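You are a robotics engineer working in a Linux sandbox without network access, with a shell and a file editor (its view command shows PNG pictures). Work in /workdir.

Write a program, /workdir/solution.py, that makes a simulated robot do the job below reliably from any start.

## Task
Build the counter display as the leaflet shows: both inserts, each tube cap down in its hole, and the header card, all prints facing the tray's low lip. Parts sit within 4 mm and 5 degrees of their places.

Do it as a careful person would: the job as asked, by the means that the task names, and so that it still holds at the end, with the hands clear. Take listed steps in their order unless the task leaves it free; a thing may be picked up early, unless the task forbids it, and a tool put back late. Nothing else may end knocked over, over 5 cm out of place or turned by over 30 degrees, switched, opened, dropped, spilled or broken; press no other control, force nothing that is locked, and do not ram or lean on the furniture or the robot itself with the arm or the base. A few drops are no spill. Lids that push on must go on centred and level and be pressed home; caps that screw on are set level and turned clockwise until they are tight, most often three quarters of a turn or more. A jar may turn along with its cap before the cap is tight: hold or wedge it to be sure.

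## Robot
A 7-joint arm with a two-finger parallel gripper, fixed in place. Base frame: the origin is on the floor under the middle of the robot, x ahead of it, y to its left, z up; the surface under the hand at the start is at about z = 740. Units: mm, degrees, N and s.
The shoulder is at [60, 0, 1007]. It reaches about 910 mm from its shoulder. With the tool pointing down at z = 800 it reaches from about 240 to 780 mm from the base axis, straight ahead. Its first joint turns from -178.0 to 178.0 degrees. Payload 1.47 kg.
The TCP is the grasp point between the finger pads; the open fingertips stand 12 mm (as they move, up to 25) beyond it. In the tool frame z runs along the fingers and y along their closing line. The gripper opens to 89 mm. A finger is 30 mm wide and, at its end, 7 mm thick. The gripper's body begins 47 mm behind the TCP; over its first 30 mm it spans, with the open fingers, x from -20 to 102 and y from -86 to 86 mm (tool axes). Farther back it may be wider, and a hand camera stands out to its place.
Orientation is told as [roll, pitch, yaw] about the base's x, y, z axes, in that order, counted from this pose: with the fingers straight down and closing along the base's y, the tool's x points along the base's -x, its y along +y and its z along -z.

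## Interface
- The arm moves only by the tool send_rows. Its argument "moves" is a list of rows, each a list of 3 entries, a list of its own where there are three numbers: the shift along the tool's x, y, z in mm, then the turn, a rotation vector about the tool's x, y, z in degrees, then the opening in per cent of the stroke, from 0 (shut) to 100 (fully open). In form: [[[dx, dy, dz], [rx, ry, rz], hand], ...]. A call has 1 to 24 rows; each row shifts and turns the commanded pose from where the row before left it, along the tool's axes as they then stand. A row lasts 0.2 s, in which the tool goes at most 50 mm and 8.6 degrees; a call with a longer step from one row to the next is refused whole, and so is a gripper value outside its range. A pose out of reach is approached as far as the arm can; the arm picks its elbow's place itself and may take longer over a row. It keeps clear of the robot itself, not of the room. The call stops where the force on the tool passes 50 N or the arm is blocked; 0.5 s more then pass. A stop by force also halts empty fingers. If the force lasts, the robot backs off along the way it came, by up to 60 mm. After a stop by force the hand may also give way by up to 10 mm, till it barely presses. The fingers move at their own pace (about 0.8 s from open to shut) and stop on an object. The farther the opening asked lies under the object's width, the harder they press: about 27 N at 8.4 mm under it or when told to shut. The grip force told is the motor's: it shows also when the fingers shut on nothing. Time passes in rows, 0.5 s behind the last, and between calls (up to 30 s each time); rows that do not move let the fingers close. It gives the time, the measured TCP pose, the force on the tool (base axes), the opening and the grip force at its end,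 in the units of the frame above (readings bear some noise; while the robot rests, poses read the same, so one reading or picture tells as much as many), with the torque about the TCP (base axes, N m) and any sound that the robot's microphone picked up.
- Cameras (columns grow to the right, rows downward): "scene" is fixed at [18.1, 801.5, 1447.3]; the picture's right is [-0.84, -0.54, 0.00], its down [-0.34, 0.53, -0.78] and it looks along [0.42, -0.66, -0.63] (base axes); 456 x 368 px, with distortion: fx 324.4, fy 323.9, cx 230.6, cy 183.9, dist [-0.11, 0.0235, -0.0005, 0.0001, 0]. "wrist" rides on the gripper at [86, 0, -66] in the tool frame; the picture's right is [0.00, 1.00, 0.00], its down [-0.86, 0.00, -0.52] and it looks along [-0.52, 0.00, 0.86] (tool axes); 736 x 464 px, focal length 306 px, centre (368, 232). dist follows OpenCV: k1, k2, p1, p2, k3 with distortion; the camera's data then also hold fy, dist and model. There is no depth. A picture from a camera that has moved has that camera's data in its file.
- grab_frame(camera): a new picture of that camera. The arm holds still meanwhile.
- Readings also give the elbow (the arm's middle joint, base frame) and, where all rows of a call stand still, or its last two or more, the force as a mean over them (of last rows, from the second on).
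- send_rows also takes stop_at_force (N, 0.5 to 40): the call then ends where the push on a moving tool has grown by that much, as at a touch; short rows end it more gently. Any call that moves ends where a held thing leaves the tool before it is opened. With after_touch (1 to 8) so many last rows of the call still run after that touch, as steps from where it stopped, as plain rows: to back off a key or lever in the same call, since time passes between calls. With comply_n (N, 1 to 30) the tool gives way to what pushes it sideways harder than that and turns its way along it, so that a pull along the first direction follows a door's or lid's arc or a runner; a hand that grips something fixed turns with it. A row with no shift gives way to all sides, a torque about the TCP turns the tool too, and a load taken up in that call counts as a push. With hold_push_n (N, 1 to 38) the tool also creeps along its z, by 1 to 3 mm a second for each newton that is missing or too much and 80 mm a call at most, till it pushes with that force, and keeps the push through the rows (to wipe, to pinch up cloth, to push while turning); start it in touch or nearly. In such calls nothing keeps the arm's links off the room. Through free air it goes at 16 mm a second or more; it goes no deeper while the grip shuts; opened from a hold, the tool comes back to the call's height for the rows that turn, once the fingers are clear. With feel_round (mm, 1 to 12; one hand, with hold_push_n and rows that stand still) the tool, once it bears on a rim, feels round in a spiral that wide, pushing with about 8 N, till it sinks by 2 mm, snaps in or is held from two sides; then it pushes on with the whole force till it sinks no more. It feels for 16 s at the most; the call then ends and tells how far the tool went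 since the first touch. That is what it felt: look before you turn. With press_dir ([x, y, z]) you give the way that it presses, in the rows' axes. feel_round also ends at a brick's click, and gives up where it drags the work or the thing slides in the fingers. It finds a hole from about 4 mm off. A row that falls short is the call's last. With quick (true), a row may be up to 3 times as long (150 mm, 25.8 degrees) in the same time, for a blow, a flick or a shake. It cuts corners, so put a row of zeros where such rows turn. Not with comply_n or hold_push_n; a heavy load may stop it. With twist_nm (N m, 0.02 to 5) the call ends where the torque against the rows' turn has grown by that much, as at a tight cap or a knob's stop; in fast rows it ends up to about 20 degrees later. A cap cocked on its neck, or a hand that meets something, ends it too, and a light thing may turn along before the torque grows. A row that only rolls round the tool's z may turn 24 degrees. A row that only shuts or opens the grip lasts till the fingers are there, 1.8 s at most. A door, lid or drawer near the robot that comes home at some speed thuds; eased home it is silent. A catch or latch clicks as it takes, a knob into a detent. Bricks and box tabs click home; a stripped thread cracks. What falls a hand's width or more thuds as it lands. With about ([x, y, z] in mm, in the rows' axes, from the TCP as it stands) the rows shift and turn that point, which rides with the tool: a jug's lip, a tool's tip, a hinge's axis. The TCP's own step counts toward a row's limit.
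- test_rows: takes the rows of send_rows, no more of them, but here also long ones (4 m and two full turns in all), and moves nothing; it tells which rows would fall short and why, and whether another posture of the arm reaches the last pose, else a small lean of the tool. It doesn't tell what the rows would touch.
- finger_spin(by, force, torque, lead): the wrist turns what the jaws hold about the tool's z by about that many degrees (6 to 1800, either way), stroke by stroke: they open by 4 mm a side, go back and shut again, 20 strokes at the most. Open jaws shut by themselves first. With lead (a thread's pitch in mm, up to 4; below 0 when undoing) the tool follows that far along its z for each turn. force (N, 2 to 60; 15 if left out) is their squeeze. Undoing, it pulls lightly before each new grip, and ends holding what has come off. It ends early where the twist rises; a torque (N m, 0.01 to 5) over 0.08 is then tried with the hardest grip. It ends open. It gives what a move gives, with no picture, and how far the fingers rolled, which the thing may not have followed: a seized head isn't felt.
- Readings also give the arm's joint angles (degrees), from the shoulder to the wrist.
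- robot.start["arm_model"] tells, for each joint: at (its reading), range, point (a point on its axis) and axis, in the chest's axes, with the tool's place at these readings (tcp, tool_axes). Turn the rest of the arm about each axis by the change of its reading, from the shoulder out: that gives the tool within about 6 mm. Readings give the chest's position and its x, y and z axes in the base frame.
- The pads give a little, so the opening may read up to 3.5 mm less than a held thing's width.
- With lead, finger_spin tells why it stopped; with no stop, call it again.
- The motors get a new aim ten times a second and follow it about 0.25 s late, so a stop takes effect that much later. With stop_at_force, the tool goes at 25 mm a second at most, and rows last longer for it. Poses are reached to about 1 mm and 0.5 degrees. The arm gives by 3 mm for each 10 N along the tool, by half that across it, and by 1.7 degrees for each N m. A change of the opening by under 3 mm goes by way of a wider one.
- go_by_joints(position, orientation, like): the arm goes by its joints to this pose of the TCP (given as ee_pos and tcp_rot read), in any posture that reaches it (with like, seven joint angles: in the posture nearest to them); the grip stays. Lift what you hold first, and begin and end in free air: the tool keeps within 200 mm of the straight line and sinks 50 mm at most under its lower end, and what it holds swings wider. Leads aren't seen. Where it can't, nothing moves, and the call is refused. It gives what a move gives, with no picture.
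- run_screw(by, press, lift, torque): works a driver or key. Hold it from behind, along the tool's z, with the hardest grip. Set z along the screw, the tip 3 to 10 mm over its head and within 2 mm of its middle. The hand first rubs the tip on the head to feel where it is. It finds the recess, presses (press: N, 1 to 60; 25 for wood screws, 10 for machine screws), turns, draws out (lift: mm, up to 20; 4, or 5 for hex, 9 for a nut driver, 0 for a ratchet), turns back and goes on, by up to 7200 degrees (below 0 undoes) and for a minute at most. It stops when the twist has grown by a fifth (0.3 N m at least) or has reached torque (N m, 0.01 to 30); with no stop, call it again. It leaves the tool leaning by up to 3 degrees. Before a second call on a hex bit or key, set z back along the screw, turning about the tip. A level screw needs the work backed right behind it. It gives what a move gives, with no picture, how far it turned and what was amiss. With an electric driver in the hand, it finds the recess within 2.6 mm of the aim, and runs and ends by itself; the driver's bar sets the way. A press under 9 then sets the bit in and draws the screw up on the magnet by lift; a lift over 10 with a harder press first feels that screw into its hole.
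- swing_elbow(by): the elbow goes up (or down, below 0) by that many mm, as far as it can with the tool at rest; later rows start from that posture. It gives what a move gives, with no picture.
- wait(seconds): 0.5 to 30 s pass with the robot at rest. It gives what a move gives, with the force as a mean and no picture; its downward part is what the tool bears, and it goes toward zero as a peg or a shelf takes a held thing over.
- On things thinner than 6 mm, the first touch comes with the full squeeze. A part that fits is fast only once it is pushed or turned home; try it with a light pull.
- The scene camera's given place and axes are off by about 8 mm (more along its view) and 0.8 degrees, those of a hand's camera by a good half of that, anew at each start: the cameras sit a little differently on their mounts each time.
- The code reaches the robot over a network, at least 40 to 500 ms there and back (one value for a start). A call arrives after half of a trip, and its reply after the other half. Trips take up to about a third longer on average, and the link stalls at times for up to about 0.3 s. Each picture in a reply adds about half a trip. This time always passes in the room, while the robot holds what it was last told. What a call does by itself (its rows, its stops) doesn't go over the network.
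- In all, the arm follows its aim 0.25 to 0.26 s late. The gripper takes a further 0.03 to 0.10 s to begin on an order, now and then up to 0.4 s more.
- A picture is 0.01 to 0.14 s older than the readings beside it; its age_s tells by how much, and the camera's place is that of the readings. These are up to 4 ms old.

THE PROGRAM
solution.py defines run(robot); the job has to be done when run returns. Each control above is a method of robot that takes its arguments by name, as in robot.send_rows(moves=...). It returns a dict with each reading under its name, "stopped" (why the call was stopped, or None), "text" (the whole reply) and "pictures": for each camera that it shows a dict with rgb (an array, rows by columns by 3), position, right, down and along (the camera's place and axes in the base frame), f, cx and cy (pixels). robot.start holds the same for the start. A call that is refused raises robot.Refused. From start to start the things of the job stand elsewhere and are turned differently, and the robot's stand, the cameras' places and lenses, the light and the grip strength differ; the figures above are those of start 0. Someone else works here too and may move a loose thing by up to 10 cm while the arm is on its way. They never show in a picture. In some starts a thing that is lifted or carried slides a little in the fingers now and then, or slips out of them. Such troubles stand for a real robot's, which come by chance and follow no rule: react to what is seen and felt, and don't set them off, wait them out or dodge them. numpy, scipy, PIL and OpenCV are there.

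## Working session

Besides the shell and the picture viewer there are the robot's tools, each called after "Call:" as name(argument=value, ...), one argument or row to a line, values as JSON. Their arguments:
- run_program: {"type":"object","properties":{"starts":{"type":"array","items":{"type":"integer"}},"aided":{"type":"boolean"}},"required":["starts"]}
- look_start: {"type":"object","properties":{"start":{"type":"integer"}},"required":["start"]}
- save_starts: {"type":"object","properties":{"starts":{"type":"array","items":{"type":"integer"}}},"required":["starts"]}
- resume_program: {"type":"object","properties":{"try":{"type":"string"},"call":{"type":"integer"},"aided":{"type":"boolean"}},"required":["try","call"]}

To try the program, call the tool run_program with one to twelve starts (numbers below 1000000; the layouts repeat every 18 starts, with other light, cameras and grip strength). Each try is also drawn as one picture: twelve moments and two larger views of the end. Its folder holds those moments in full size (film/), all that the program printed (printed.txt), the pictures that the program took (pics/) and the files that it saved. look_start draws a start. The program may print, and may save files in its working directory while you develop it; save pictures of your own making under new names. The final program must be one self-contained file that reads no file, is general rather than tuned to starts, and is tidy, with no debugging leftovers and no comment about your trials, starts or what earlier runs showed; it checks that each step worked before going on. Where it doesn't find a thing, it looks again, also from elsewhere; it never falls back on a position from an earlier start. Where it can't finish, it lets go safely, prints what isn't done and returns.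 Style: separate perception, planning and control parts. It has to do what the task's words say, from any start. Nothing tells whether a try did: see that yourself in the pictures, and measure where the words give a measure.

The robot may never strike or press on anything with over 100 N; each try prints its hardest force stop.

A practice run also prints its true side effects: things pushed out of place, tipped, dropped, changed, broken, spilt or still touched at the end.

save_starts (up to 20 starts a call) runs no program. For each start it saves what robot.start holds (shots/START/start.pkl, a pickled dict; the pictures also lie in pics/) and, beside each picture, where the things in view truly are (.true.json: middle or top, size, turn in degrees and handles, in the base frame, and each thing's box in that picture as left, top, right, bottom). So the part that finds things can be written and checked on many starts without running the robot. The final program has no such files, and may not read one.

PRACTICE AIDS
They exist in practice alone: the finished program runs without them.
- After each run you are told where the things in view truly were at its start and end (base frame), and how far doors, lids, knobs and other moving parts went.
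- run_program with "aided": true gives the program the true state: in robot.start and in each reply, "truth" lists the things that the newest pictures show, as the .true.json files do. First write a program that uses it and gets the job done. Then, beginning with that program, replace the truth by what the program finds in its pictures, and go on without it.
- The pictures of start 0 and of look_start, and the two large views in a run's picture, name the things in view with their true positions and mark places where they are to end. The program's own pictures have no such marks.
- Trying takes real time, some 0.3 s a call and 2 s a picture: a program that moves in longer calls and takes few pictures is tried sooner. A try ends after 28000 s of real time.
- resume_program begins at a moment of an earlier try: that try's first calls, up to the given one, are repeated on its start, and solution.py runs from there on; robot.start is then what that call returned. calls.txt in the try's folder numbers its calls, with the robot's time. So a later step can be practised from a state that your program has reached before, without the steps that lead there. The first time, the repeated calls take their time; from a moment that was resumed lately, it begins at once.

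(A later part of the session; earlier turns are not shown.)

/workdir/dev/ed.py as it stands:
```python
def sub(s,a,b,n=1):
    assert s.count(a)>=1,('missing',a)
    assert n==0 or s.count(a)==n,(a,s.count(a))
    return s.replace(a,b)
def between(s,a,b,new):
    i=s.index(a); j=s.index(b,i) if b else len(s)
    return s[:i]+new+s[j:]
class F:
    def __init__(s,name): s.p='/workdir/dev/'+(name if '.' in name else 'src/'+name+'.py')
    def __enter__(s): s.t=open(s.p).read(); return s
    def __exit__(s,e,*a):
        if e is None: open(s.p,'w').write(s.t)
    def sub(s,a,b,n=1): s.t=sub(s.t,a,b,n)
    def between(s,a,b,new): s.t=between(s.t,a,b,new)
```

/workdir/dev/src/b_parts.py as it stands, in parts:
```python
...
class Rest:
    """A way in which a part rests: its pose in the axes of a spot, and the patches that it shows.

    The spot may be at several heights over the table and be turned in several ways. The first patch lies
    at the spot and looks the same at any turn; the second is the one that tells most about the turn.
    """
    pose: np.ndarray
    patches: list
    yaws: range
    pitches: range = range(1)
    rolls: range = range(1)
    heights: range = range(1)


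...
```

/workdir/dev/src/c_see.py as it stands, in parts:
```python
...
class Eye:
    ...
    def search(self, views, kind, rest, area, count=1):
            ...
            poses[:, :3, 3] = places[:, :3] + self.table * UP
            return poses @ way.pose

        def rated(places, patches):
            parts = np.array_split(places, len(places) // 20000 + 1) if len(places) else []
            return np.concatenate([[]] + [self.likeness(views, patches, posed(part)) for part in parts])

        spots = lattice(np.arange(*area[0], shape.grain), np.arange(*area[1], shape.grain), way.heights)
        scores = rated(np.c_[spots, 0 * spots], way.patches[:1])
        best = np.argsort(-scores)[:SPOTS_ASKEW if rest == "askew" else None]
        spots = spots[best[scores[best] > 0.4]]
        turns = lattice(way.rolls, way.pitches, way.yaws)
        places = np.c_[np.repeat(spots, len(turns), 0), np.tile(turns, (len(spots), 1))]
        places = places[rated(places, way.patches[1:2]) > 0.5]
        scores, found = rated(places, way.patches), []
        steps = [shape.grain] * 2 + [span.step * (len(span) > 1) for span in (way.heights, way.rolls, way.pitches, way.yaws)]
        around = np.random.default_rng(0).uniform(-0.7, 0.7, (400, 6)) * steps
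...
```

```bash
cd /workdir; cat dev/src/d_stock.py dev/src/f_control.py dev/src/g_scout.py
```

```text
WORK_AREA = ((200, 1050), (-560, 780))
LIKELY, SUPPORTED = 0.62, 0.3
PARTS = collections.Counter(["card", "tray", *INSERT_HEIGHTS, *[colour + " tube" for row in TUBE_ROWS.values() for colour in row]])


def area_around(point, radius):
    return [(value - radius, value + radius) for value in point[:2]]


def masked(views, things):
    """Copies of some views in which the things are not looked at."""
    copies = [copy.copy(view) for view in views]
    for view, thing in itertools.product(copies, things):
        view.cover(thing)
    return copies


def resting_freedom(thing):
    return ASKEW if thing.rest == "askew" else LEANING if thing.kind == "card" else ON_TABLE


def variants(thing):
    """The poses that a thing's colours don't tell apart."""
    return [thing, thing.at(thing.pose @ frame(yaw=180))] if thing.kind == "tray" else [thing]


def print_side(views, tube, others):
    """1 if the views show a tube's dark label on the side that its pose tells, -1 if on the other, 0 if they don't tell."""
    votes = 0
    for view in views:
        side = -unit(view.pose[:3, 3] - tube.middle) @ tube.pose[:3, 1]
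        points = placed(tube.pose, tube_face(np.linspace(-8, 8, 9), (41, 32, 83, 90)) * (1, np.sign(side), 1))
        pixels = view.project(points)
        if abs(side) > 0.5 and view.lookup(view.open, pixels).all() and not view.hides(others, points).any():
            label, beyond = view.colours(pixels[:, None]).sum(-1).reshape(-1, 2).T
            contrast = np.median(label / np.maximum(beyond, 1))
            votes += np.sign(side) * (1 if contrast < 0.72 else -1 if contrast > 0.84 else 0)
    return np.sign(votes)


def fills_hole(view, tube):
    """Whether a tube is in the hole in which it should stand; an empty hole is far darker than the insert's top."""
    rings = (circle(radius, (0, 0, HOLE_DEPTH)) for radius in (HOLE_RADIUS / 3, HOLE_RADIUS + 6))
    hole, top = (np.median(view.colours(view.project(placed(tube.pose, ring))[:, None]).sum(-1)) for ring in rings)
    return hole > 0.48 * top


def sightings(eye, views, kind, area, others, count=1, rests=("lying", "upright")):
    """Up to count things of a kind that rest in an area, best first; others are known and not sought.

    It takes views from several sides to find a thing that rests askew.
    """
    others = [other for other in others if other.kind not in ("block", "obstacle")]
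    rated = []
    for rest in set(rests) & set(SHAPES[kind].rests):
        clear = masked(views, [other for other in others if rest != "askew" or other.kind in (kind, "leaflet", "card")])
        for likeness, rough in eye.search(clear, kind, rest, area, count + 3):
            for variant in variants(rough) if likeness > LIKELY else []:
                fit = eye.fit(clear, variant, resting_freedom(variant), others, (10, 7, 4, 2, 2) if rest == "askew" else (7, 4, 2, 2))
                likeness = eye.shows(clear, fit.thing)
                if likeness > LIKELY and fit.share > SUPPORTED:
                    rated.append((likeness * fit.share * (0.85 if rest == "askew" else 1), fit.thing))
    found = []
    for _, thing in sorted(rated, key=lambda entry: -entry[0]):
        if len(found) < count and all(np.linalg.norm(thing.middle - other.middle) > 22 for other in found + others):
            reversed_tube = thing.is_tube and print_side(views, thing, others) < 0
            found.append(thing.at(thing.pose @ frame(yaw=180 * reversed_tube)))
    return found


def stock_of(eye, views):
    """Finds everything on the table in the first views, and roughly the camera's mount with it."""

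    def roughly(kind, seen, count=1, rest="upright"):
        return [thing for likeness, thing in eye.search(seen, kind, rest, WORK_AREA, count) if likeness > LIKELY]

    clear = masked(views, roughly("leaflet", views) + roughly("card", views))
    large = roughly("tray", clear) + roughly("tall insert", clear, 2)
    tubes = [tube for kind, count in PARTS.items() if "lying" in SHAPES[kind].rests
             for tube in roughly(kind, masked(clear, large), count, "lying")]
    eye.calibrate(clear, tubes, reaches=(12, 9, 6, 4, 2))
    things = roughly("leaflet", views) + roughly("tin", views)
    for kind, count in PARTS.items():
        things += sightings(eye, views, kind, WORK_AREA, things, count)
    return things + [block_of(thing) for thing in things if thing.kind == "card"]


# ======================================================================================
# Control
# ======================================================================================

TOOL_AT_ZERO = np.diag([-1.0, 1, -1, 1])
ROW_SHIFT, ROW_TURN, ROWS_PER_CALL = 42.0, 7.5, 24
TOUCH = 4.0


class Trouble(Exception):
    """A step did not go as planned."""


class Bump(Trouble):
    """The arm was stopped on a way that was taken to be free."""


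class Unfinished(Exception):
    """The job can't go on."""


class Arm:
    """Moves the tool and the fingers, and checks that they get there."""

    def __init__(self, robot):
        self.robot, self.reading = robot, robot.start
        self.aim, self.opening = self.pose, min(self.width, STROKE)

    @property
    def pose(self):
        roll, pitch, yaw = self.reading["tcp_rot"]
        return frame(self.reading["ee_pos"], yaw, pitch, roll) @ TOOL_AT_ZERO

    @property
    def joints(self):
        return np.array(self.reading["joint angles"], float)

    @property
    def width(self):
        return self.reading["width"]

    def rest(self):
        """Lets the arm come to rest, and gives the mean upward force on the tool."""
        self.reading = self.robot.wait(seconds=0.5)
        return self.reading["wrist_force"][2]

    def picture(self):
        self.rest()
        return self.robot.grab_frame(camera="wrist")["pictures"]["wrist"]

    def grip(self, opening):
        opening = float(np.clip(opening, 0, STROKE))
        if abs(opening - self.opening) > 0.5:
            self.opening = opening
            self._send([self.aim])

    def glide(self, goal):
        """Goes straight to a pose through free air."""
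        if not self._send(self._line(goal, ROW_SHIFT / 2)):
            raise Bump("the arm was stopped")

    def probe(self, goal, step=5.0, force=TOUCH):
        """Goes straight and slowly to a pose, or till the tool touches something. Gives the distance left."""
        self._send(self._line(goal, step), stop_at_force=force)
        return apart(self.pose, goal)[0] if self.reading["stopped"] or apart(self.pose, goal)[0] > 5 else 0.0

    def drag(self, way):
        """Goes along a level way while the fingers press lightly on what is under them."""
        self._send(self._line(shifted(self.aim, way), 6), hold_push_n=TOUCH)
        self.aim = self.pose

    def follow(self, kinematics, route):
        """Leads the tool along the way that it takes when the joints go evenly from posture to posture."""
        poses = []
        for start, end in zip(route, route[1:]):
            marks = kinematics.forward(np.linspace(start, end, 13))[0]
            pace = max(max(shift / ROW_SHIFT, turn / ROW_TURN) for shift, turn in map(apart, marks, marks[1:]))
            count = int(12 * pace) + 1
            shares = np.r_[0.3, np.arange(1, count), count - 0.3, count] / count
            poses += list(kinematics.forward(start + shares[:, None] * (end - start))[0])
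        if not self._send([*self._line(poses[0], ROW_SHIFT), *poses[1:]]):
            raise Bump("the arm was stopped")
        self.settle(poses[-1], route[-1])

    def settle(self, goal, like=None):
        """Goes by the joints, which is more exact than by rows, to a pose that is near or in wide free air."""
        angles = Rotation.from_matrix((goal @ TOOL_AT_ZERO)[:3, :3]).as_euler("xyz", degrees=True)
        try:
            self.reading = self.robot.go_by_joints(position=goal[:3, 3].tolist(), orientation=angles.tolist(),
                                                   like=(self.joints if like is None else like).tolist())
        except self.robot.Refused:
            self.glide(goal)
            return
        self.aim = self.pose if self.reading["stopped"] else goal
        if self.reading["stopped"]:
            raise Bump("the arm was stopped")

    def pinpoint(self, goal, mark, within):
        """Settles at a pose till a mark that rides with the tool is within some distances, along its x and y, of its place.

        Gives the mean upward force there.
        """
        riding, correction = inverse(goal) @ mark, np.zeros(3)
        for _ in range(6):
            self.settle(shifted(goal, correction))
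            force = self.rest()
            error = (mark - self.pose @ riding)[:3, 3]
            if (np.abs(error @ mark[:3, :2]) < within).all():
                break
            correction += 0.6 * error
        return force

    def _line(self, goal, step):
        twist = twist_between(self.aim, goal)
        count = int(max(np.linalg.norm(twist[:3]) / step, np.linalg.norm(twist[3:]) / ROW_TURN)) + 1
        return [self.aim @ twisted(twist * share / count) for share in range(1, count + 1)]

    def _send(self, poses, **options):
        """Sends the rows that lead through some poses. Tells whether the tool got to the last."""
        for first in range(0, len(poses), ROWS_PER_CALL):
            part = [self.aim, *poses[first:first + ROWS_PER_CALL]]
            rows = [[step[:3].tolist(), step[3:].tolist(), 100 * self.opening / STROKE]
                    for step in map(twist_between, part, part[1:])]
            self.reading = self.robot.send_rows(moves=rows, **options)
            distance, angle = apart(self.pose, part[-1])
            if self.reading["stopped"] or distance > 8 or angle > 3:
                self.aim = self.pose
                return False
            self.aim = part[-1]
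        return True


SURVEY_HEIGHT = 360.0
PLENTY = 70


class Scout:
    """Leads the arm about, looks, and keeps track of where the things are."""

    def __init__(self, robot):
        self.arm = Arm(robot)
        self.eye = Eye(robot.start["pictures"]["wrist"], self.arm.pose)
        self.kinematics = Kinematics(np.add(robot.start["chest position"], robot.start["arm_model"]["point"][0]))
        self.things, self.overview = [], []
        self.planner = Planner(self.kinematics, self.eye, self.things)
        self.move = None
        self.missed, self.lost = set(), set()

    def the(self, kind):
        return next(thing for thing in self.things if thing.kind == kind)

    def others(self, thing):
        return [other for other in self.things if other is not thing]

    def display(self):
        """The tray and the parts that are in it."""
        return [self.the("tray"), *[thing for thing in self.things if thing.rest == "built"]]

    # ---------------------------------------------------------------- getting about

    def space(self):
        if self.move is None:
            return self.planner.space(self.arm.opening)
        return self.planner.space(self.arm.width, self.move.thing, self.move.grasp.hold)

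    def travel(self, joints):
        route = self.space().route(self.arm.joints, joints)
        if route is None:
            raise Trouble("there is no free way for the arm")
        self.arm.follow(self.kinematics, route)

    def rise(self):
        height = self.eye.table + SURVEY_HEIGHT - self.arm.pose[2, 3]
        if height > 0:
            self.arm.glide(raised(self.arm.aim, height))

    # ---------------------------------------------------------------- looking

    def look(self):
        """Takes a picture, and notes the things that it shows to be gone from their places."""
        view = View(self.arm.picture(), self.arm.pose, self.eye)
        if self.move is not None:
            self.move.thing.pose = self.arm.pose @ self.move.grasp.hold
        if self.planner.ground is not None:
            self.missed |= {thing for thing in self.things if thing.kind in PARTS and thing not in self.lost
                            and self.eye.misses(view, thing, self.others(thing))}
        return view

    def look_at(self, point, distances, yaws, tilts):
        """A view of a point from the first free one of some sides, counted from straight outward; or None."""
        joints = self.planner.vantage(self.space(), point, distances, self.kinematics.azimuth(point) + np.array(yaws), tilts)
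        if joints is None:
            return None
        self.travel(joints)
        return self.look()

    def look_around(self, point):
        """Wide views of a point: from above, from both sides and from the robot."""
        views = (self.look_at(point, (350, 400, 300, 460), yaws, tilts)
                 for yaws, tilts in (((0, 30, -30), (-23, -10, -35)), ((80, 55, 110), (5, -8, -55)),
                                     ((-80, -55, -110), (5, -8, -55)), ((0, 30, -30), (-55, -45))))
        return [view for view in views if view is not None]

    def survey(self, turn):
        """Views of the whole table from high above it."""
        views = []
        for pose in self.planner.survey_poses(turn):
            if self.planner.ground is None:
                self.arm.settle(pose, self.kinematics.posture(pose))
            elif (joints := self.planner.first_free(self.space(), [raised(pose, up) for up in (0, 40, 80)])) is not None:
                self.travel(joints)
            else:
                continue
            views.append(self.look())
        return views

    # ---------------------------------------------------------------- the first measurements

    def take_stock(self):
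        """Finds all parts, if need be from other angles."""
        self.rise()
        for turn in (0, 10, -10):
            self.overview = self.survey(turn)
            self.things[:] = stock_of(self.eye, self.overview)
            lacking = PARTS - collections.Counter(thing.kind for thing in self.things)
            if not lacking:
                self.planner.mark_ground()
                return True
        raise Unfinished("could not find the " + ", the ".join(lacking))

    def touch_table(self):
        """Measures the height of the table with the fingertips."""
        arm = self.arm
        arm.grip(40)
        peg = Thing("pink tube", frame((*self.the("tray").middle[:2], self.eye.table)))
        for _, spot in self.planner.spots(peg, standing=True):
            station = self.planner.touch_station(spot.pose[:3, 3], self.kinematics.azimuth(spot.middle), arm.opening)
            if station is not None:
                self.travel(station.before)
                if arm.probe(raised(station.pose, 12)) or not arm.probe(raised(station.pose, -15), step=2.5, force=3):
                    raise self.blocked(spot)
                change = arm.pose[2, 3] - station.pose[2, 3]
                self.eye.table += change
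                for thing in self.things:
                    thing.pose = raised(thing.pose, change)
                arm.glide(raised(station.pose, 50))
                return True
        raise Unfinished("there is no free spot on the table")

    def blocked(self, spot):
        """Keeps clear, from now on, of a spot where the table was not felt."""
        self.things.append(Thing("obstacle", frame((*spot.middle[:2], self.eye.table))))
        return Bump("the table was not where it was expected")

    def calibrate(self):
        """Fits the camera's mount, the tray and the parts to the overview and to close views from all sides."""
        self.find_missed()
        tray, card, views = self.the("tray"), self.the("card"), list(self.overview)
        for yaws, tilts in (((0, 30, -30), (0, -15)), ((90, 70, 50), (-10, -25, 5)), ((-90, -70, -50), (-10, -25, 5)),
                            ((-145, 145, -125, 125), (-10, 5, 20))):
            views.append(self.look_at(tray.middle, (250, 290, 330, 380), yaws, tilts))
        views = masked([view for view in views if view], [thing for thing in self.things if thing.kind in ("leaflet", "card")])
        self.eye.calibrate(views, [thing for thing in self.things if thing.kind in PARTS and thing not in {card, *self.missed}],
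                           self.things)
        self.find_in(self.overview, card, area_around(card.middle, 20))
        return tray not in self.missed

    # ---------------------------------------------------------------- keeping track

    def refit(self, view, thing, freedom, shifts=((0, 0),)):
        """Corrects a resting thing's pose by the best fit from some shifted starts. Tells whether the view bears it out."""
        starts = [(x, y, 0, 0, 0, 0) for x, y in shifts]
        fit = (self.eye.steady_fit if freedom is NESTED else self.eye.best_fit)(view, thing, freedom, starts, self.others(thing))
        if fit.share > thing.shape.sure:
            thing.pose = fit.thing.pose
            self.missed.discard(thing)
        return fit.share > thing.shape.sure

    def expect(self, view, thing):
        """Corrects the pose of a loose thing. An insert's holes look alike."""
        shifts = [(x * HOLE_PITCH, 0) for x in (0, 1, -1)] if thing.kind in INSERT_HEIGHTS else [(0, 0)]
        if not self.refit(view, thing, PROPPED if thing.rest == "askew" else resting_freedom(thing), shifts):
            self.missed.add(thing)
            raise Trouble(f"the {thing.kind} is not where it was")

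    def track_display(self, view, shifts=((0, 0),)):
        """Corrects the display by a view: as a whole, then the tray and the inserts each a little.

        Tells whether the view shows it.
        """
        tray, *built = parts = self.display()
        whole = replace(tray, riders=tuple(part.at(inverse(tray.pose) @ part.pose) for part in built))
        fit = self.eye.steady_fit(view, whole, ON_TABLE, [(x, y, 0, 0, 0, 0) for x, y in shifts],
                                  [thing for thing in self.things if thing not in parts])
        if fit.share < tray.shape.sure and (fit.share < SUPPORTED or fit.count < PLENTY):
            return False
        for part in parts:
            part.pose = fit.thing.pose @ inverse(whole.pose) @ part.pose
        for part in parts:
            if part is tray or part.kind in INSERT_HEIGHTS:
                self.refit(view, part, NESTED)
        self.missed.discard(tray)
        return True

    def expect_display(self, view):
        if not self.track_display(view):
            self.missed.add(self.the("tray"))
            raise Trouble("the display is not where it was")

    def find(self, thing):
        """Looks for a thing that is not where it was: around that place from several sides, then everywhere."""
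        point = np.r_[thing.middle[:2], self.eye.table + 20]
        views = self.look_around(point)
        if thing.kind == "tray" and len(self.display()) > 1:
            around = list(itertools.product(range(-100, 101, 20), repeat=2))
            return any(self.track_display(view, around) for view in views)
        if np.linalg.norm(self.the("tray").middle - point) < 200 and thing.kind != "tray":
            any(map(self.track_display, views))
        return (self.find_in(views, thing, area_around(point, 190))
                or self.find_in(self.survey(10 * (thing in self.lost)), thing, WORK_AREA))

    def find_in(self, views, thing, area):
        for found in sightings(self.eye, views, thing.kind, area, self.others(thing), rests=thing.shape.rests):
            thing.pose, thing.rest = found.pose, found.rest
            if thing.kind == "card":
                self.the("block").pose = block_of(thing).pose
            return (not thing.is_tube or thing.rest == "askew" or print_side(views, thing, self.others(thing)) > 0
                    or self.find_print(thing))
        return False

    def find_print(self, tube):
        """Looks at a tube's faces, which are alike from its end, till one tells where the print is."""
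        along = heading(tube.pose) - self.kinematics.azimuth(tube.middle)
        for yaw in sorted(wrapped(along + np.array([90, -90, 60, -60, 120, -120])), key=abs):
            view = self.look_at(tube.middle, (220, 280, 340), [yaw], (20, 35, 10) if tube.rest == "upright" else (-23, -10))
            if view is not None and self.refit(view, tube, ON_TABLE) and (side := print_side([view], tube, self.others(tube))):
                tube.pose = tube.pose @ frame(yaw=180 * (side < 0))
                return True
        return False

    def find_missed(self):
        """Seeks the missed things; those that don't turn up are lost till they are needed."""
        while self.missed:
            thing = min(self.missed, key=self.things.index)
            (self.lost.discard if self.find(thing) else self.lost.add)(thing)
            self.missed.discard(thing)
```

```bash
cd /workdir; cat dev/src/h_job.py
```

```text
# ======================================================================================
# The job
# ======================================================================================

ATTEMPTS, SQUEEZE, SLIDE = 24, 10.0, 12.0
ENTRY_OFFSETS = ((0, 0), (0, 0), (1, 0), (-1, 0), (0, 1), (0, -1))
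SLOT_OFFSETS = [(0, across) for across in (0, 0.6, -0.6, 0, 1.2, -1.2, 1.8, -1.8)]
CARD_TIP = 3.0


class Job(Scout):
    """Leads through the steps."""

    def __init__(self, robot):
        super().__init__(robot)
        self.places = []

    def build(self):
        self.persist("find all parts", self.take_stock)
        self.persist("feel the table", self.touch_table)
        self.persist("measure the tray", self.calibrate)
        self.places = display_places(self.planner, self.the("tray"), {kind: self.the(kind) for kind in INSERT_HEIGHTS})
        self.persist("make room for the display", self.make_room)
        for place in self.places:
            self.fill(place)

    def fill(self, place):
        self.persist(f"place the {place.kind}", lambda: self.advance(place))
        place.done = True

    def undone(self):
        return [place.kind for place in self.places if not place.done] or ["everything"]

    def withdraw(self):
        """Sets down what is still held, and lifts the hand clear."""
        arm = self.arm
        try:
            self.persist("set the part down", self.put_away)
        except Unfinished:
            arm.probe(raised(arm.pose, self.eye.table - arm.pose[2, 3]))
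            arm.grip(arm.width + 20)
        arm.probe(raised(arm.pose, max(20, self.eye.table + SURVEY_HEIGHT - arm.pose[2, 3])), step=15, force=10)

    def put_away(self):
        if self.move is not None:
            self.aim([(0, self.move.origin)])
            self.set_down()
        return True

    def persist(self, purpose, step):
        """Repeats a step till it tells that its purpose is met, and backs out of any trouble on the way."""
        trouble = None
        for _ in range(ATTEMPTS):
            try:
                if trouble is not None:
                    self.back_out(trouble)
                    trouble = None
                if step():
                    return
            except Trouble as latest:
                trouble = latest
        raise Unfinished(f"could not {purpose}" + (f": {trouble}" if trouble else ""))

    def back_out(self, trouble):
        """Lifts the hand clear and notes what has left it. Frees it if things have to be sought, as after a bump."""
        arm = self.arm
        arm.rest()
        dropped = self.move is not None and not self.holds()
        if dropped:
            thing, self.move = self.move.thing, None
            self.miss(thing, arm.pose)
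            if thing.kind == "card" and np.linalg.norm((thing.middle - self.places[-1].pose[:3, 3])[:2]) < CARD_WIDTH / 2:
                self.places[-1].part, thing.pose, thing.rest = thing, self.places[-1].pose, "built"
                self.missed.discard(thing)
        if arm.pose[2, 3] < self.eye.table + 200:
            arm.probe(raised(arm.pose, 50))
        bumped = isinstance(trouble, Bump) and not dropped and self.planner.ground is not None
        if (bumped or self.missed) and self.move is not None and self.move.thing.kind != "card":
            self.put_away()
        if bumped and self.move is None:
            self.survey(0)

    def miss(self, thing, near):
        """Notes that a thing has got away near a pose, and has to be sought on the table."""
        thing.rest = next(iter(thing.shape.rests))
        thing.pose = frame((*near[:2, 3], self.eye.table), heading(thing.pose)) @ thing.shape.rests[thing.rest].pose
        self.missed.add(thing)

    # ---------------------------------------------------------------- choosing moves

    def make_room(self):
        """Lays a tube aside that could not be taken any more once the display has grown. Tells if there is none."""
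        self.find_missed()
        if self.move is None:
            display = finished_display(self.planner, self.the("tray"))
            moves = (self.planner.clearing_move(thing, display) for thing in self.things if thing.is_tube)
            move = next(filter(None, moves), None)
            if move is None:
                return True
            self.take(move)
        self.aim([(0, self.move.target)])
        self.set_down()
        return False

    def advance(self, place):
        """Makes the next move of a part toward its place, or to where it can get another grasp. Tells if it is there."""
        self.find_missed()
        if self.move is None and self.adopt(place):
            return self.confirm(place)
        if self.move is None:
            self.take(self.choose(place))
        target = self.move.target
        goals = sorted(place.goals(), key=lambda goal: apart(goal[1].pose, target.pose)[1])
        self.aim(goals if target.rest == "built" else [(0, target)])
        if self.move.target.rest == "built":
            self.seat(place)
            return self.confirm(place)
        self.set_down()
        return False

    def adopt(self, place):
        """Tells whether a place has its part; an insert may have dropped into it."""
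        for insert in (thing for thing in self.things if thing.kind == place.kind and thing.kind in INSERT_HEIGHTS):
            if any(np.less(apart(goal.pose, insert.pose), (5, 6)).all() for _, goal in place.goals()):
                place.part, insert.pose, insert.rest = insert, place.pose, "built"
        return place.part is not None

    def choose(self, place):
        """The next move of the handiest part for a place."""
        parts = [thing for thing in self.things if thing.kind == place.kind and thing.rest != "built"]
        parts.sort(key=lambda thing: np.linalg.norm(thing.middle - self.arm.pose[:3, 3]) + 1000 * (thing.rest == "lying"))
        moves = (self.planner.next_move(part, place.goals()) for part in parts if part not in self.lost)
        move = next(filter(None, moves), None)
        if move is not None:
            return move
        if self.lost & set(parts):
            self.missed |= self.lost & set(parts)
            raise Trouble("it is lost")
        for tube in filter(lambda part: part.is_tube, parts):
            if (station := self.planner.dragging(tube)) is not None:
                self.drag(tube, station)
                raise Trouble("there is no room to take it")
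        raise Unfinished(f"there is no way to take the {place.kind}")

    def drag(self, tube, station):
        arm = self.arm
        arm.grip(0)
        self.travel(station.before)
        self.miss(tube, shifted(station.pose, station.way))
        arm.probe(raised(station.pose, -8), force=3)
        arm.drag(station.way)

    def aim(self, targets):
        """Sends the held thing to the first of some targets that can be reached, or else back onto the table."""
        move = self.planner.redirected(self.move, itertools.chain(targets, self.planner.resting_places(self.move)))
        if move is None:
            raise Unfinished(f"there is no place for the {self.move.thing.kind}")
        self.move = move

    # ---------------------------------------------------------------- taking and setting down

    def take(self, move):
        """Picks a thing up, after a last look at it."""
        arm, thing, grasp = self.arm, move.thing, move.grasp
        arm.grip(grasp.opening)
        self.travel(move.pick.before)
        self.expect(self.look(), thing)
        pose = thing.pose @ inverse(move.origin.pose) @ grasp.pose
        if apart(pose, grasp.pose)[0] > 8:
            raise Trouble(f"the {thing.kind} has shifted")
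        arm.settle(shifted(pose, 0.7 * move.pick.way))
        if not arm.probe(raised(pose, 2)):
            arm.settle(pose)
            arm.grip(0 if grasp.style == "anyhow" else grasp.width - SQUEEZE)
        as_planned = grasp.style == "anyhow" or abs(arm.width - grasp.width) < 3.5
        if not as_planned or arm.opening > grasp.width or not self.holds():
            arm.grip(grasp.opening)
            self.missed.add(thing)
            raise Trouble(f"the fingers missed the {thing.kind}")
        self.move, move.origin, thing.rest = move, thing.at(thing.pose), "held"
        arm.glide(shifted(pose, move.pick.way))
        if thing.kind in INSERT_HEIGHTS:
            self.measure_hold(self.look())

    def holds(self):
        """Whether something is between the fingers."""
        return self.arm.width > self.arm.opening + 1.5

    def measure_hold(self, view):
        """Corrects by a view how the thing sits in the fingers. Tells whether the view shows it there."""
        thing, grasp = self.move.thing, self.move.grasp
        if not self.holds():
            raise Trouble(f"the {thing.kind} has left the fingers")
        freedom = HANGING if thing.kind == "card" else DANGLING if thing.is_tube and grasp.style == "top" else BETWEEN_PADS
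        pinch = self.arm.pose @ frame((0, 0, fingertip(grasp.width) - 5))
        fit = self.eye.best_fit(view, thing, freedom, [np.zeros(6)], pivot=pinch)
        if fit.share < 0.7:
            shifts = np.linspace(-60, 60, 9) if thing.kind in INSERT_HEIGHTS else (-10, 0, 10)
            starts = [(x, 0, 0, 0, tilt, 0) for x in shifts for tilt in np.linspace(-24, 24, 7)]
            other = self.eye.best_fit(view, thing, freedom, starts, pivot=pinch)
            fit = other if other.share > fit.share + 0.1 else fit
        if fit.share > thing.shape.sure:
            thing.pose, grasp.hold = fit.thing.pose, inverse(self.arm.pose) @ fit.thing.pose
        return fit.share > thing.shape.sure

    def tool_pose(self, target):
        """The tool pose that puts the held thing at a target; it must be near the one for which the way was planned."""
        pose = target.pose @ inverse(self.move.grasp.hold)
        distance, angle = apart(target.pose, self.move.target.pose)
        sway = apart(self.move.put.pose @ self.move.grasp.hold, self.move.target.pose)[1]
        if distance > 8 or angle + sway > 4:
            raise Trouble(f"the way of the {target.kind} has changed")
        return pose

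    def set_down(self):
        arm, move = self.arm, self.move
        self.travel(move.put.before)
        if move.target.rest == "askew":
            arm.probe(raised(move.put.pose, -12), force=3)
            self.let_go(move.target, move.put.way)
            self.miss(move.thing, move.put.pose)
            return
        self.measure_hold(self.look())
        pose = self.tool_pose(move.target)
        arm.settle(raised(pose, 35))
        if arm.probe(raised(pose, 10)) or not arm.probe(raised(pose, -8), step=2.5, force=3):
            raise self.blocked(move.target) if self.holds() else Trouble("the thing has left the fingers")
        self.let_go(move.target, move.put.way)

    def let_go(self, target, way):
        thing = self.move.thing
        self.arm.grip(self.move.grasp.release)
        thing.pose, thing.rest, self.move = target.pose, target.rest, None
        self.arm.glide(shifted(self.arm.aim, way))

    # ---------------------------------------------------------------- seating

    def seat(self, place):
        """Lowers the held part into its place, and tries again beside it where it meets the rim."""
        arm, move, is_card = self.arm, self.move, place.kind == "card"
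        enter = {"tall insert": self.enter_well, "low insert": self.enter_tipped,
                 "card": self.enter_slot}.get(place.kind, self.enter_hole)
        hover = shifted(move.put.pose, move.put.way - 7 * place.pose[:3, 1] * is_card)
        self.travel(move.put.before)
        for across in SLOT_OFFSETS if is_card else ENTRY_OFFSETS:
            if apart(arm.aim, hover)[0] > 3:
                arm.glide(raised(arm.aim, hover[2, 3] - arm.aim[2, 3]))
                arm.settle(hover)
            view = self.look()
            if not self.measure_hold(view) and not is_card:
                break
            self.expect_display(view)
            target = min((goal for _, goal in place.goals()), key=lambda goal: apart(goal.pose, move.target.pose)[1])
            if enter(place, shifted(self.tool_pose(target), place.pose[:3, :2] @ across)):
                place.part = move.thing
                self.let_go(place.goals()[0][1], move.put.way)
                return
            if place.kind not in INSERT_HEIGHTS:
                self.feel_hang(place)
        self.aim([])
        raise Trouble("it does not go in")

    def feel_hang(self, place):
        """Learns how low the held part hangs in the fingers from where it has met the rim or the floor."""
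        grasp = self.move.grasp
        part = self.arm.pose @ grasp.hold
        lowest = placed(part, self.move.thing.shape.corners)[:, 2].min()
        error = min(place.pose[2, 3] + np.array([0, place.depth]) - lowest, key=abs)
        if abs(error) < 10:
            grasp.hold = inverse(self.arm.pose) @ raised(part, error)

    def dips(self, entry, within, mark=None):
        """Leads the tool down to a pose at which the held part, or a mark on it, is just over a rim, and then just past it.

        Tells whether nothing was in the way.
        """
        arm = self.arm
        arm.settle(raised(entry, max(6, arm.pose[2, 3] - entry[2, 3])))
        if arm.probe(entry):
            return False
        free = arm.pinpoint(entry, entry @ self.move.grasp.hold if mark is None else mark, within)
        arm.settle(raised(arm.aim, -4.5))
        return arm.rest() - free < 2.4

    def bottoms(self, pose, early=3.0):
        """Pushes down. Tells whether the tool comes to rest at about a pose, or at most so much earlier."""
        return -3 < self.arm.probe(raised(pose, -7), step=3, force=3) - 7 < early

    def enter_well(self, place, pose):
        """The tall insert goes down a little ahead of its place, clear of the wall behind it, and then back."""
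        ahead = shifted(pose, -4 * place.pose[:3, 1])
        if not self.dips(raised(ahead, place.depth + 2), (0.4, 1)) or self.arm.probe(raised(ahead, 4)) > 4:
            return False
        self.arm.settle(raised(pose, 4))
        return self.bottoms(pose)

    def enter_tipped(self, place, pose):
        """The low insert goes down as far as the fingers allow, and nudges the tall one home to get room at the lip."""
        arm, back = self.arm, place.pose[:3, 1]
        parting = self.planner.parting(self.move.thing, pose, self.move.grasp)
        if parting is None:
            return False
        ahead, home, loose = (shifted(parting.pose, distance * back) for distance in (-1.5, 3.1, 2.3))
        arm.settle(shifted(ahead, parting.way), parting.before)
        if arm.probe(ahead) > 2:
            return False
        arm.settle(home)
        arm.pinpoint(loose, loose @ self.move.grasp.hold, (0.4, 0.5))
        return True

    def enter_hole(self, place, pose):
        """A tube goes straight down."""
        return self.dips(raised(pose, place.depth + 2), (0.4, 0.4)) and self.bottoms(pose, SLIDE)

    def enter_slot(self, place, pose):
        """The card goes in with the lower corner on the camera's side first, and is set level in the slot."""
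        arm, hold = self.arm, self.move.grasp.hold
        side = np.sign(hold[0, 0])
        corner = pose @ hold @ frame((side * CARD_WIDTH / 2, 0, 0))
        along = side * corner[:3, 0]
        tipped = corner @ frame(pitch=side * CARD_TIP) @ inverse(corner) @ pose
        start = (0, 0, place.depth + 1.5) - 4 * along
        if not self.dips(shifted(tipped, start), (1, 0.2), shifted(corner, start)):
            return False
        arm.settle(shifted(arm.aim, 5 * along))
        if arm.probe(raised(arm.aim, -12), step=3):
            return False
        arm.settle(raised(pose, place.depth - 12))
        return self.bottoms(pose, SLIDE)

    def confirm(self, place):
        """Tells whether a part that was let go sits in its place. One that does not has to be sought."""
        part = place.part
        seated = part.kind != "low insert" or self.press_home(part)
        view = self.look()
        self.expect_display(view)
        if part.kind == "card":
            seated = self.refit(view, part, IN_SLOT) or any(self.refit(other, part, IN_SLOT) for other in self.look_around(part.middle))
        else:
            seated &= fills_hole(view, part) if part.is_tube else self.refit(view, part, NESTED)
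        if not seated:
            place.part = None
            self.miss(part, place.pose)
        return seated

    def press_home(self, insert):
        """Presses on an insert's top with the fingertips. Tells whether it feels flat on the tray's floor."""
        self.arm.grip(20)
        top = insert.pose[:3, 3] + INSERT_HEIGHTS[insert.kind] * UP
        yaws = sorted(heading(insert.pose) + np.array([0, 180]), key=lambda yaw: abs(wrapped(yaw - heading(self.arm.pose))))
        station = next(filter(None, (self.planner.touch_station(top, yaw, self.arm.opening) for yaw in yaws)), None)
        if station is None:
            return True
        self.travel(station.before)
        flat = self.bottoms(station.pose)
        self.arm.glide(raised(station.pose, 60))
        return flat


def run(robot):
    job = Job(robot)
    try:
        job.build()
    except Unfinished as reason:
        print(f"Stopped: {reason}. Not done: {', '.join(job.undone())}.")
    job.withdraw()
```

```bash
cd /workdir; cat dev/t1.py; cat dev/mk.sh; grep -n "def search" -A42 dev/src_v2/c_see.py; grep -n "def card_shape" -A22 dev/src_v2/b_parts.py
```

```text
exec(open('/workdir/dev/pt.py').read())
F=lambda e:str(np.round(e).astype(int).tolist()).replace(' ','')
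for run in RUNS[int(sys.argv[1]):int(sys.argv[2])]:
    eye=Eye(); t0=time.time()
    views,T=load(sorted(glob.glob(run+'/s?.pkl')),eye)
    W=stock_of(eye,views)
    print(run[-7:],len(W),F(twist_between(np.eye(4),eye.mount)[:3]),end=' ')
    for t in W:
        if t.kind in('tin','block'): continue
        print(t.kind[:3]+F(err(t,T)),'%d/%d'%(100*eye.shows(views,t),100*eye.fit(views,t,resting_freedom(t),[o for o in W if o is not t],(2,)).share),end=' ')
    print('t %.1f'%(time.time()-t0))
    pickle.dump((eye.mount,[(t.kind,t.pose,t.rest) for t in W]),open(run+'/stock.pk','wb'))
#!/bin/sh
# mk.sh | mk.sh final | mk.sh resume RUNDIR K [END]
cd /workdir; cat dev/src/*.py > solution.py; [ "$1" = final ] || cat dev/debug.py >> solution.py
if [ "$1" = resume ]; then echo "RESUME='/workdir/runs/$2/state$3.pk'; RESUME_END=${4:-11}" >> solution.py; grep "=== FILL $3 " runs/$2/log.txt; fi
python3 -m py_compile solution.py; python3 -m pyflakes solution.py 2>/dev/null | head; rm -rf __pycache__
292:    def search(self, views, kind, rest, area, count=1):
293-        """The likeliest places of a kind of thing in an area (x range, y range), as (likeness, thing)."""
294-        shape = SHAPES[kind]
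295-        lie, patches = shape.rests[rest]
296-        yaws = np.arange(*shape.headings, dtype=float)
297-
298-        def rated(places, used):
299-            poses = np.tile(np.eye(4), (len(places), 1, 1))
300-            poses[:, :3, :3] = Rotation.from_euler("z", places[:, 2:], degrees=True).as_matrix()
301-            poses[:, :2, 3], poses[:, 2, 3] = places[:, :2], self.table
302-            return np.concatenate([self.likeness(views, used, part @ lie)
303-                                   for part in np.array_split(poses, len(poses) // 20000 + 1)])
304-
305-        spots = lattice(np.arange(*area[0], shape.grain), np.arange(*area[1], shape.grain), [-90])
306-        spots = spots[rated(spots, patches[:1]) > 0.4]
307-        places = np.c_[np.repeat(spots[:, :2], len(yaws), 0), np.tile(yaws, len(spots))]
308-        if len(places):
309-            places = places[rated(places, patches[1:2]) > 0.5]
310-        if not len(places):
311-            return []
312-        scores, found = rated(places, patches), []
313-        around = lattice(*[np.linspace(-0.7, 0.7, 5)] * 3) * (shape.grain, shape.grain, shape.headings[2])
314-        while len(found) < count and scores.max() > 0.3:
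315-            near = places[scores.argmax()] + around
316-            fine = rated(near, patches)
317-            best = near[fine >= fine.max() - 0.01].mean(0)
318-            found.append((fine.max(), self.resting(kind, rest, *best)))
319-            local = placed(inverse(frame((*best[:2], 0), best[2])), places)[:, :2]
320-            scores[(np.abs(local) < np.abs(placed(lie, shape.corners)[:, :2]).max(0) + 12).all(1)] = 0
321-        return sorted(found, key=lambda entry: -entry[0])
322-
323-    def fit(self, views, thing, freedom=ON_TABLE, blockers=(), reaches=(7, 4, 2, 2), pivot=None):
324-        """Moves a thing till its edges lie on those in the views."""
325-        axes = np.eye(6)[freedom > 0]
326-        values, moved = np.zeros(len(axes)), thing
327-        for reach in reaches:
328-            edges = [found for view in views for found in edges_of(view, moved, reach, blockers)]
329-
330-            def misfit(trial):
331-                pose = nudged(thing, trial @ axes, pivot)
332-                return np.concatenate([[]] + [found.misfit(pose) for found in edges])
333-
334-            values = adjusted(misfit, values, axes @ freedom, max(0.5, reach / 4))
133:def card_shape():
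134-    xs, ys, front = both(CARD_WIDTH / 2), both(CARD_THICKNESS / 2), (0, -1, 0)
135-    patches = [Patch("card", lattice([0], [0], (55, 90)), facing=front),
136-               Patch("card", lattice((-84, -40, 40, 84), [0], (55, 90)), facing=front),
137-               Patch("card", lattice(both(80), [0], (10, 25)), facing=front),
138-               Patch("card", lattice(both(106), [0], (20, 60, 100)), shown=False, facing=front),
139-               Patch("pale", lattice(np.linspace(-80, 80, 7), [-3], (160, 188)), facing=front),
140-               Patch("white", lattice((-48, -16, 16, 48), [-16], [12]))]
141-    rims = [Rim("lit board", lattice(np.linspace(-90, 90, 16), [y], [CARD_HEIGHT]), (0, np.sign(y), 0), UP) for y in ys]
142-    for x in xs:
143-        end, across = (np.sign(x), 0, 0), np.linspace(-0.6, 0.6, 4)
144-        rims += [*[Rim("board", lattice([x], [y], np.arange(10, CARD_HEIGHT, 8)), (0, np.sign(y), 0), end) for y in ys],
145-                 Rim("board", lattice([x], across, [0]), -UP, end),
146-                 Rim("board", lattice([x], across, [CARD_HEIGHT]), UP, end, "paler")]
147-    return Shape([lattice(xs, ys, (0, CARD_HEIGHT))], "print", [box(xs, ys, (0, CARD_HEIGHT))],
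148-                 {"upright": (frame((0, 0, CARD_FOOT), roll=2), patches)}, rims, headings=(-180, 180, 5), sure=0.3)
149-
150-
151-def block_shape():
152-    xs, ys = both(60), both(35)
153-    return Shape([lattice(xs, ys, (0, 34))], "white", [box(xs, ys, (0, 34))], {})
154-
155-
```

```bash
cd /workdir; cat > /tmp/e.py <<'EOF'
exec(open('/workdir/dev/ed.py').read())
with F('c_see') as f:
    f.sub("scores = rated(np.c_[spots, 0 * spots], way.patches[:1])","scores = rated(np.c_[spots, np.tile((0, 0, -90), (len(spots), 1))], way.patches[:1])")
with F('b_parts') as f:
    f.sub("""The first patch lies
    at the spot and looks the same at any turn; the second is the one that tells most about the turn.""","""The first patch lies
    at the spot and is tried with the print toward the robot; the second is the one that tells most about the turn.""")
EOF
python3 /tmp/e.py; dev/mk.sh; (python3 dev/t1.py 0 9 > /tmp/a.txt & python3 dev/t1.py 9 18 > /tmp/b.txt; wait); cat /tmp/a.txt /tmp/b.txt | awk '{printf "%s %s ", $1,$2; for(i=3;i<=NF;i++) if($i ~ /^(car|lea|tra)/) printf "%s %s ", $i, $(i+1); print $NF}'
```

```text
start19 14 lea[922,241,0] 89/17 car[1,-1,1] 95/79 tra[0,0,0] 94/90 14.0
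start20 14 lea[917,179,0] 93/49 car[1,0,1] 85/97 tra[0,1,0] 91/77 15.4
start21 15 lea[938,295,0] 87/11 car[2,-2,0] 95/64 tra[2,-1,0] 88/84 14.3
start22 15 lea[-2,0,1] 91/41 car[0,1,0] 92/80 tra[-1,1,0] 92/75 14.1
start24 15 lea[-2,-5,1] 95/47 car[-3,1,-1] 68/53 tra[-2,-4,0] 91/49 14.0
start25 15 lea[0,1,1] 93/52 car[2,-1,1] 95/81 tra[1,1,0] 93/78 13.8
start26 15 lea[938,306,0] 88/30 car[2,0,0] 94/93 tra[1,1,0] 91/91 14.4
start27 15 lea[856,361,0] 90/24 car[2,0,0] 89/80 tra[1,1,0] 92/76 12.9
start28 15 lea[952,291,0] 77/8 car[2,0,1] 95/71 tra[0,1,0] 90/54 14.1
start18 15 lea[2,-4,1] 94/31 car[0,0,0] 93/86 tra[1,0,0] 93/70 15.1
start23 15 lea[-3,3,1] 94/32 car[0,2,1] 85/89 tra[0,2,1] 92/71 15.0
start29 14 lea[916,254,0] 95/42 car[1,1,0] 92/80 tra[0,1,0] 89/79 13.9
start30 14 lea[4,-2,-2] 89/43 car[1,-1,1] 92/84 tra[0,1,0] 90/83 13.3
start31 15 lea[918,316,0] 88/52 car[1,3,0] 95/77 tra[0,3,1] 90/69 12.8
start32 15 lea[865,318,0] 89/37 car[1,0,0] 92/78 tra[1,0,0] 90/58 13.7
start33 14 lea[929,193,0] 94/56 car[1,-2,1] 95/81 tra[0,0,0] 94/62 13.6
start34 14 lea[903,227,0] 93/68 car[2,1,1] 95/81 tra[1,2,0] 89/76 13.9
start35 15 lea[929,187,0] 95/32 car[1,-2,0] 89/91 tra[-1,-1,1] 94/75 12.1
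```

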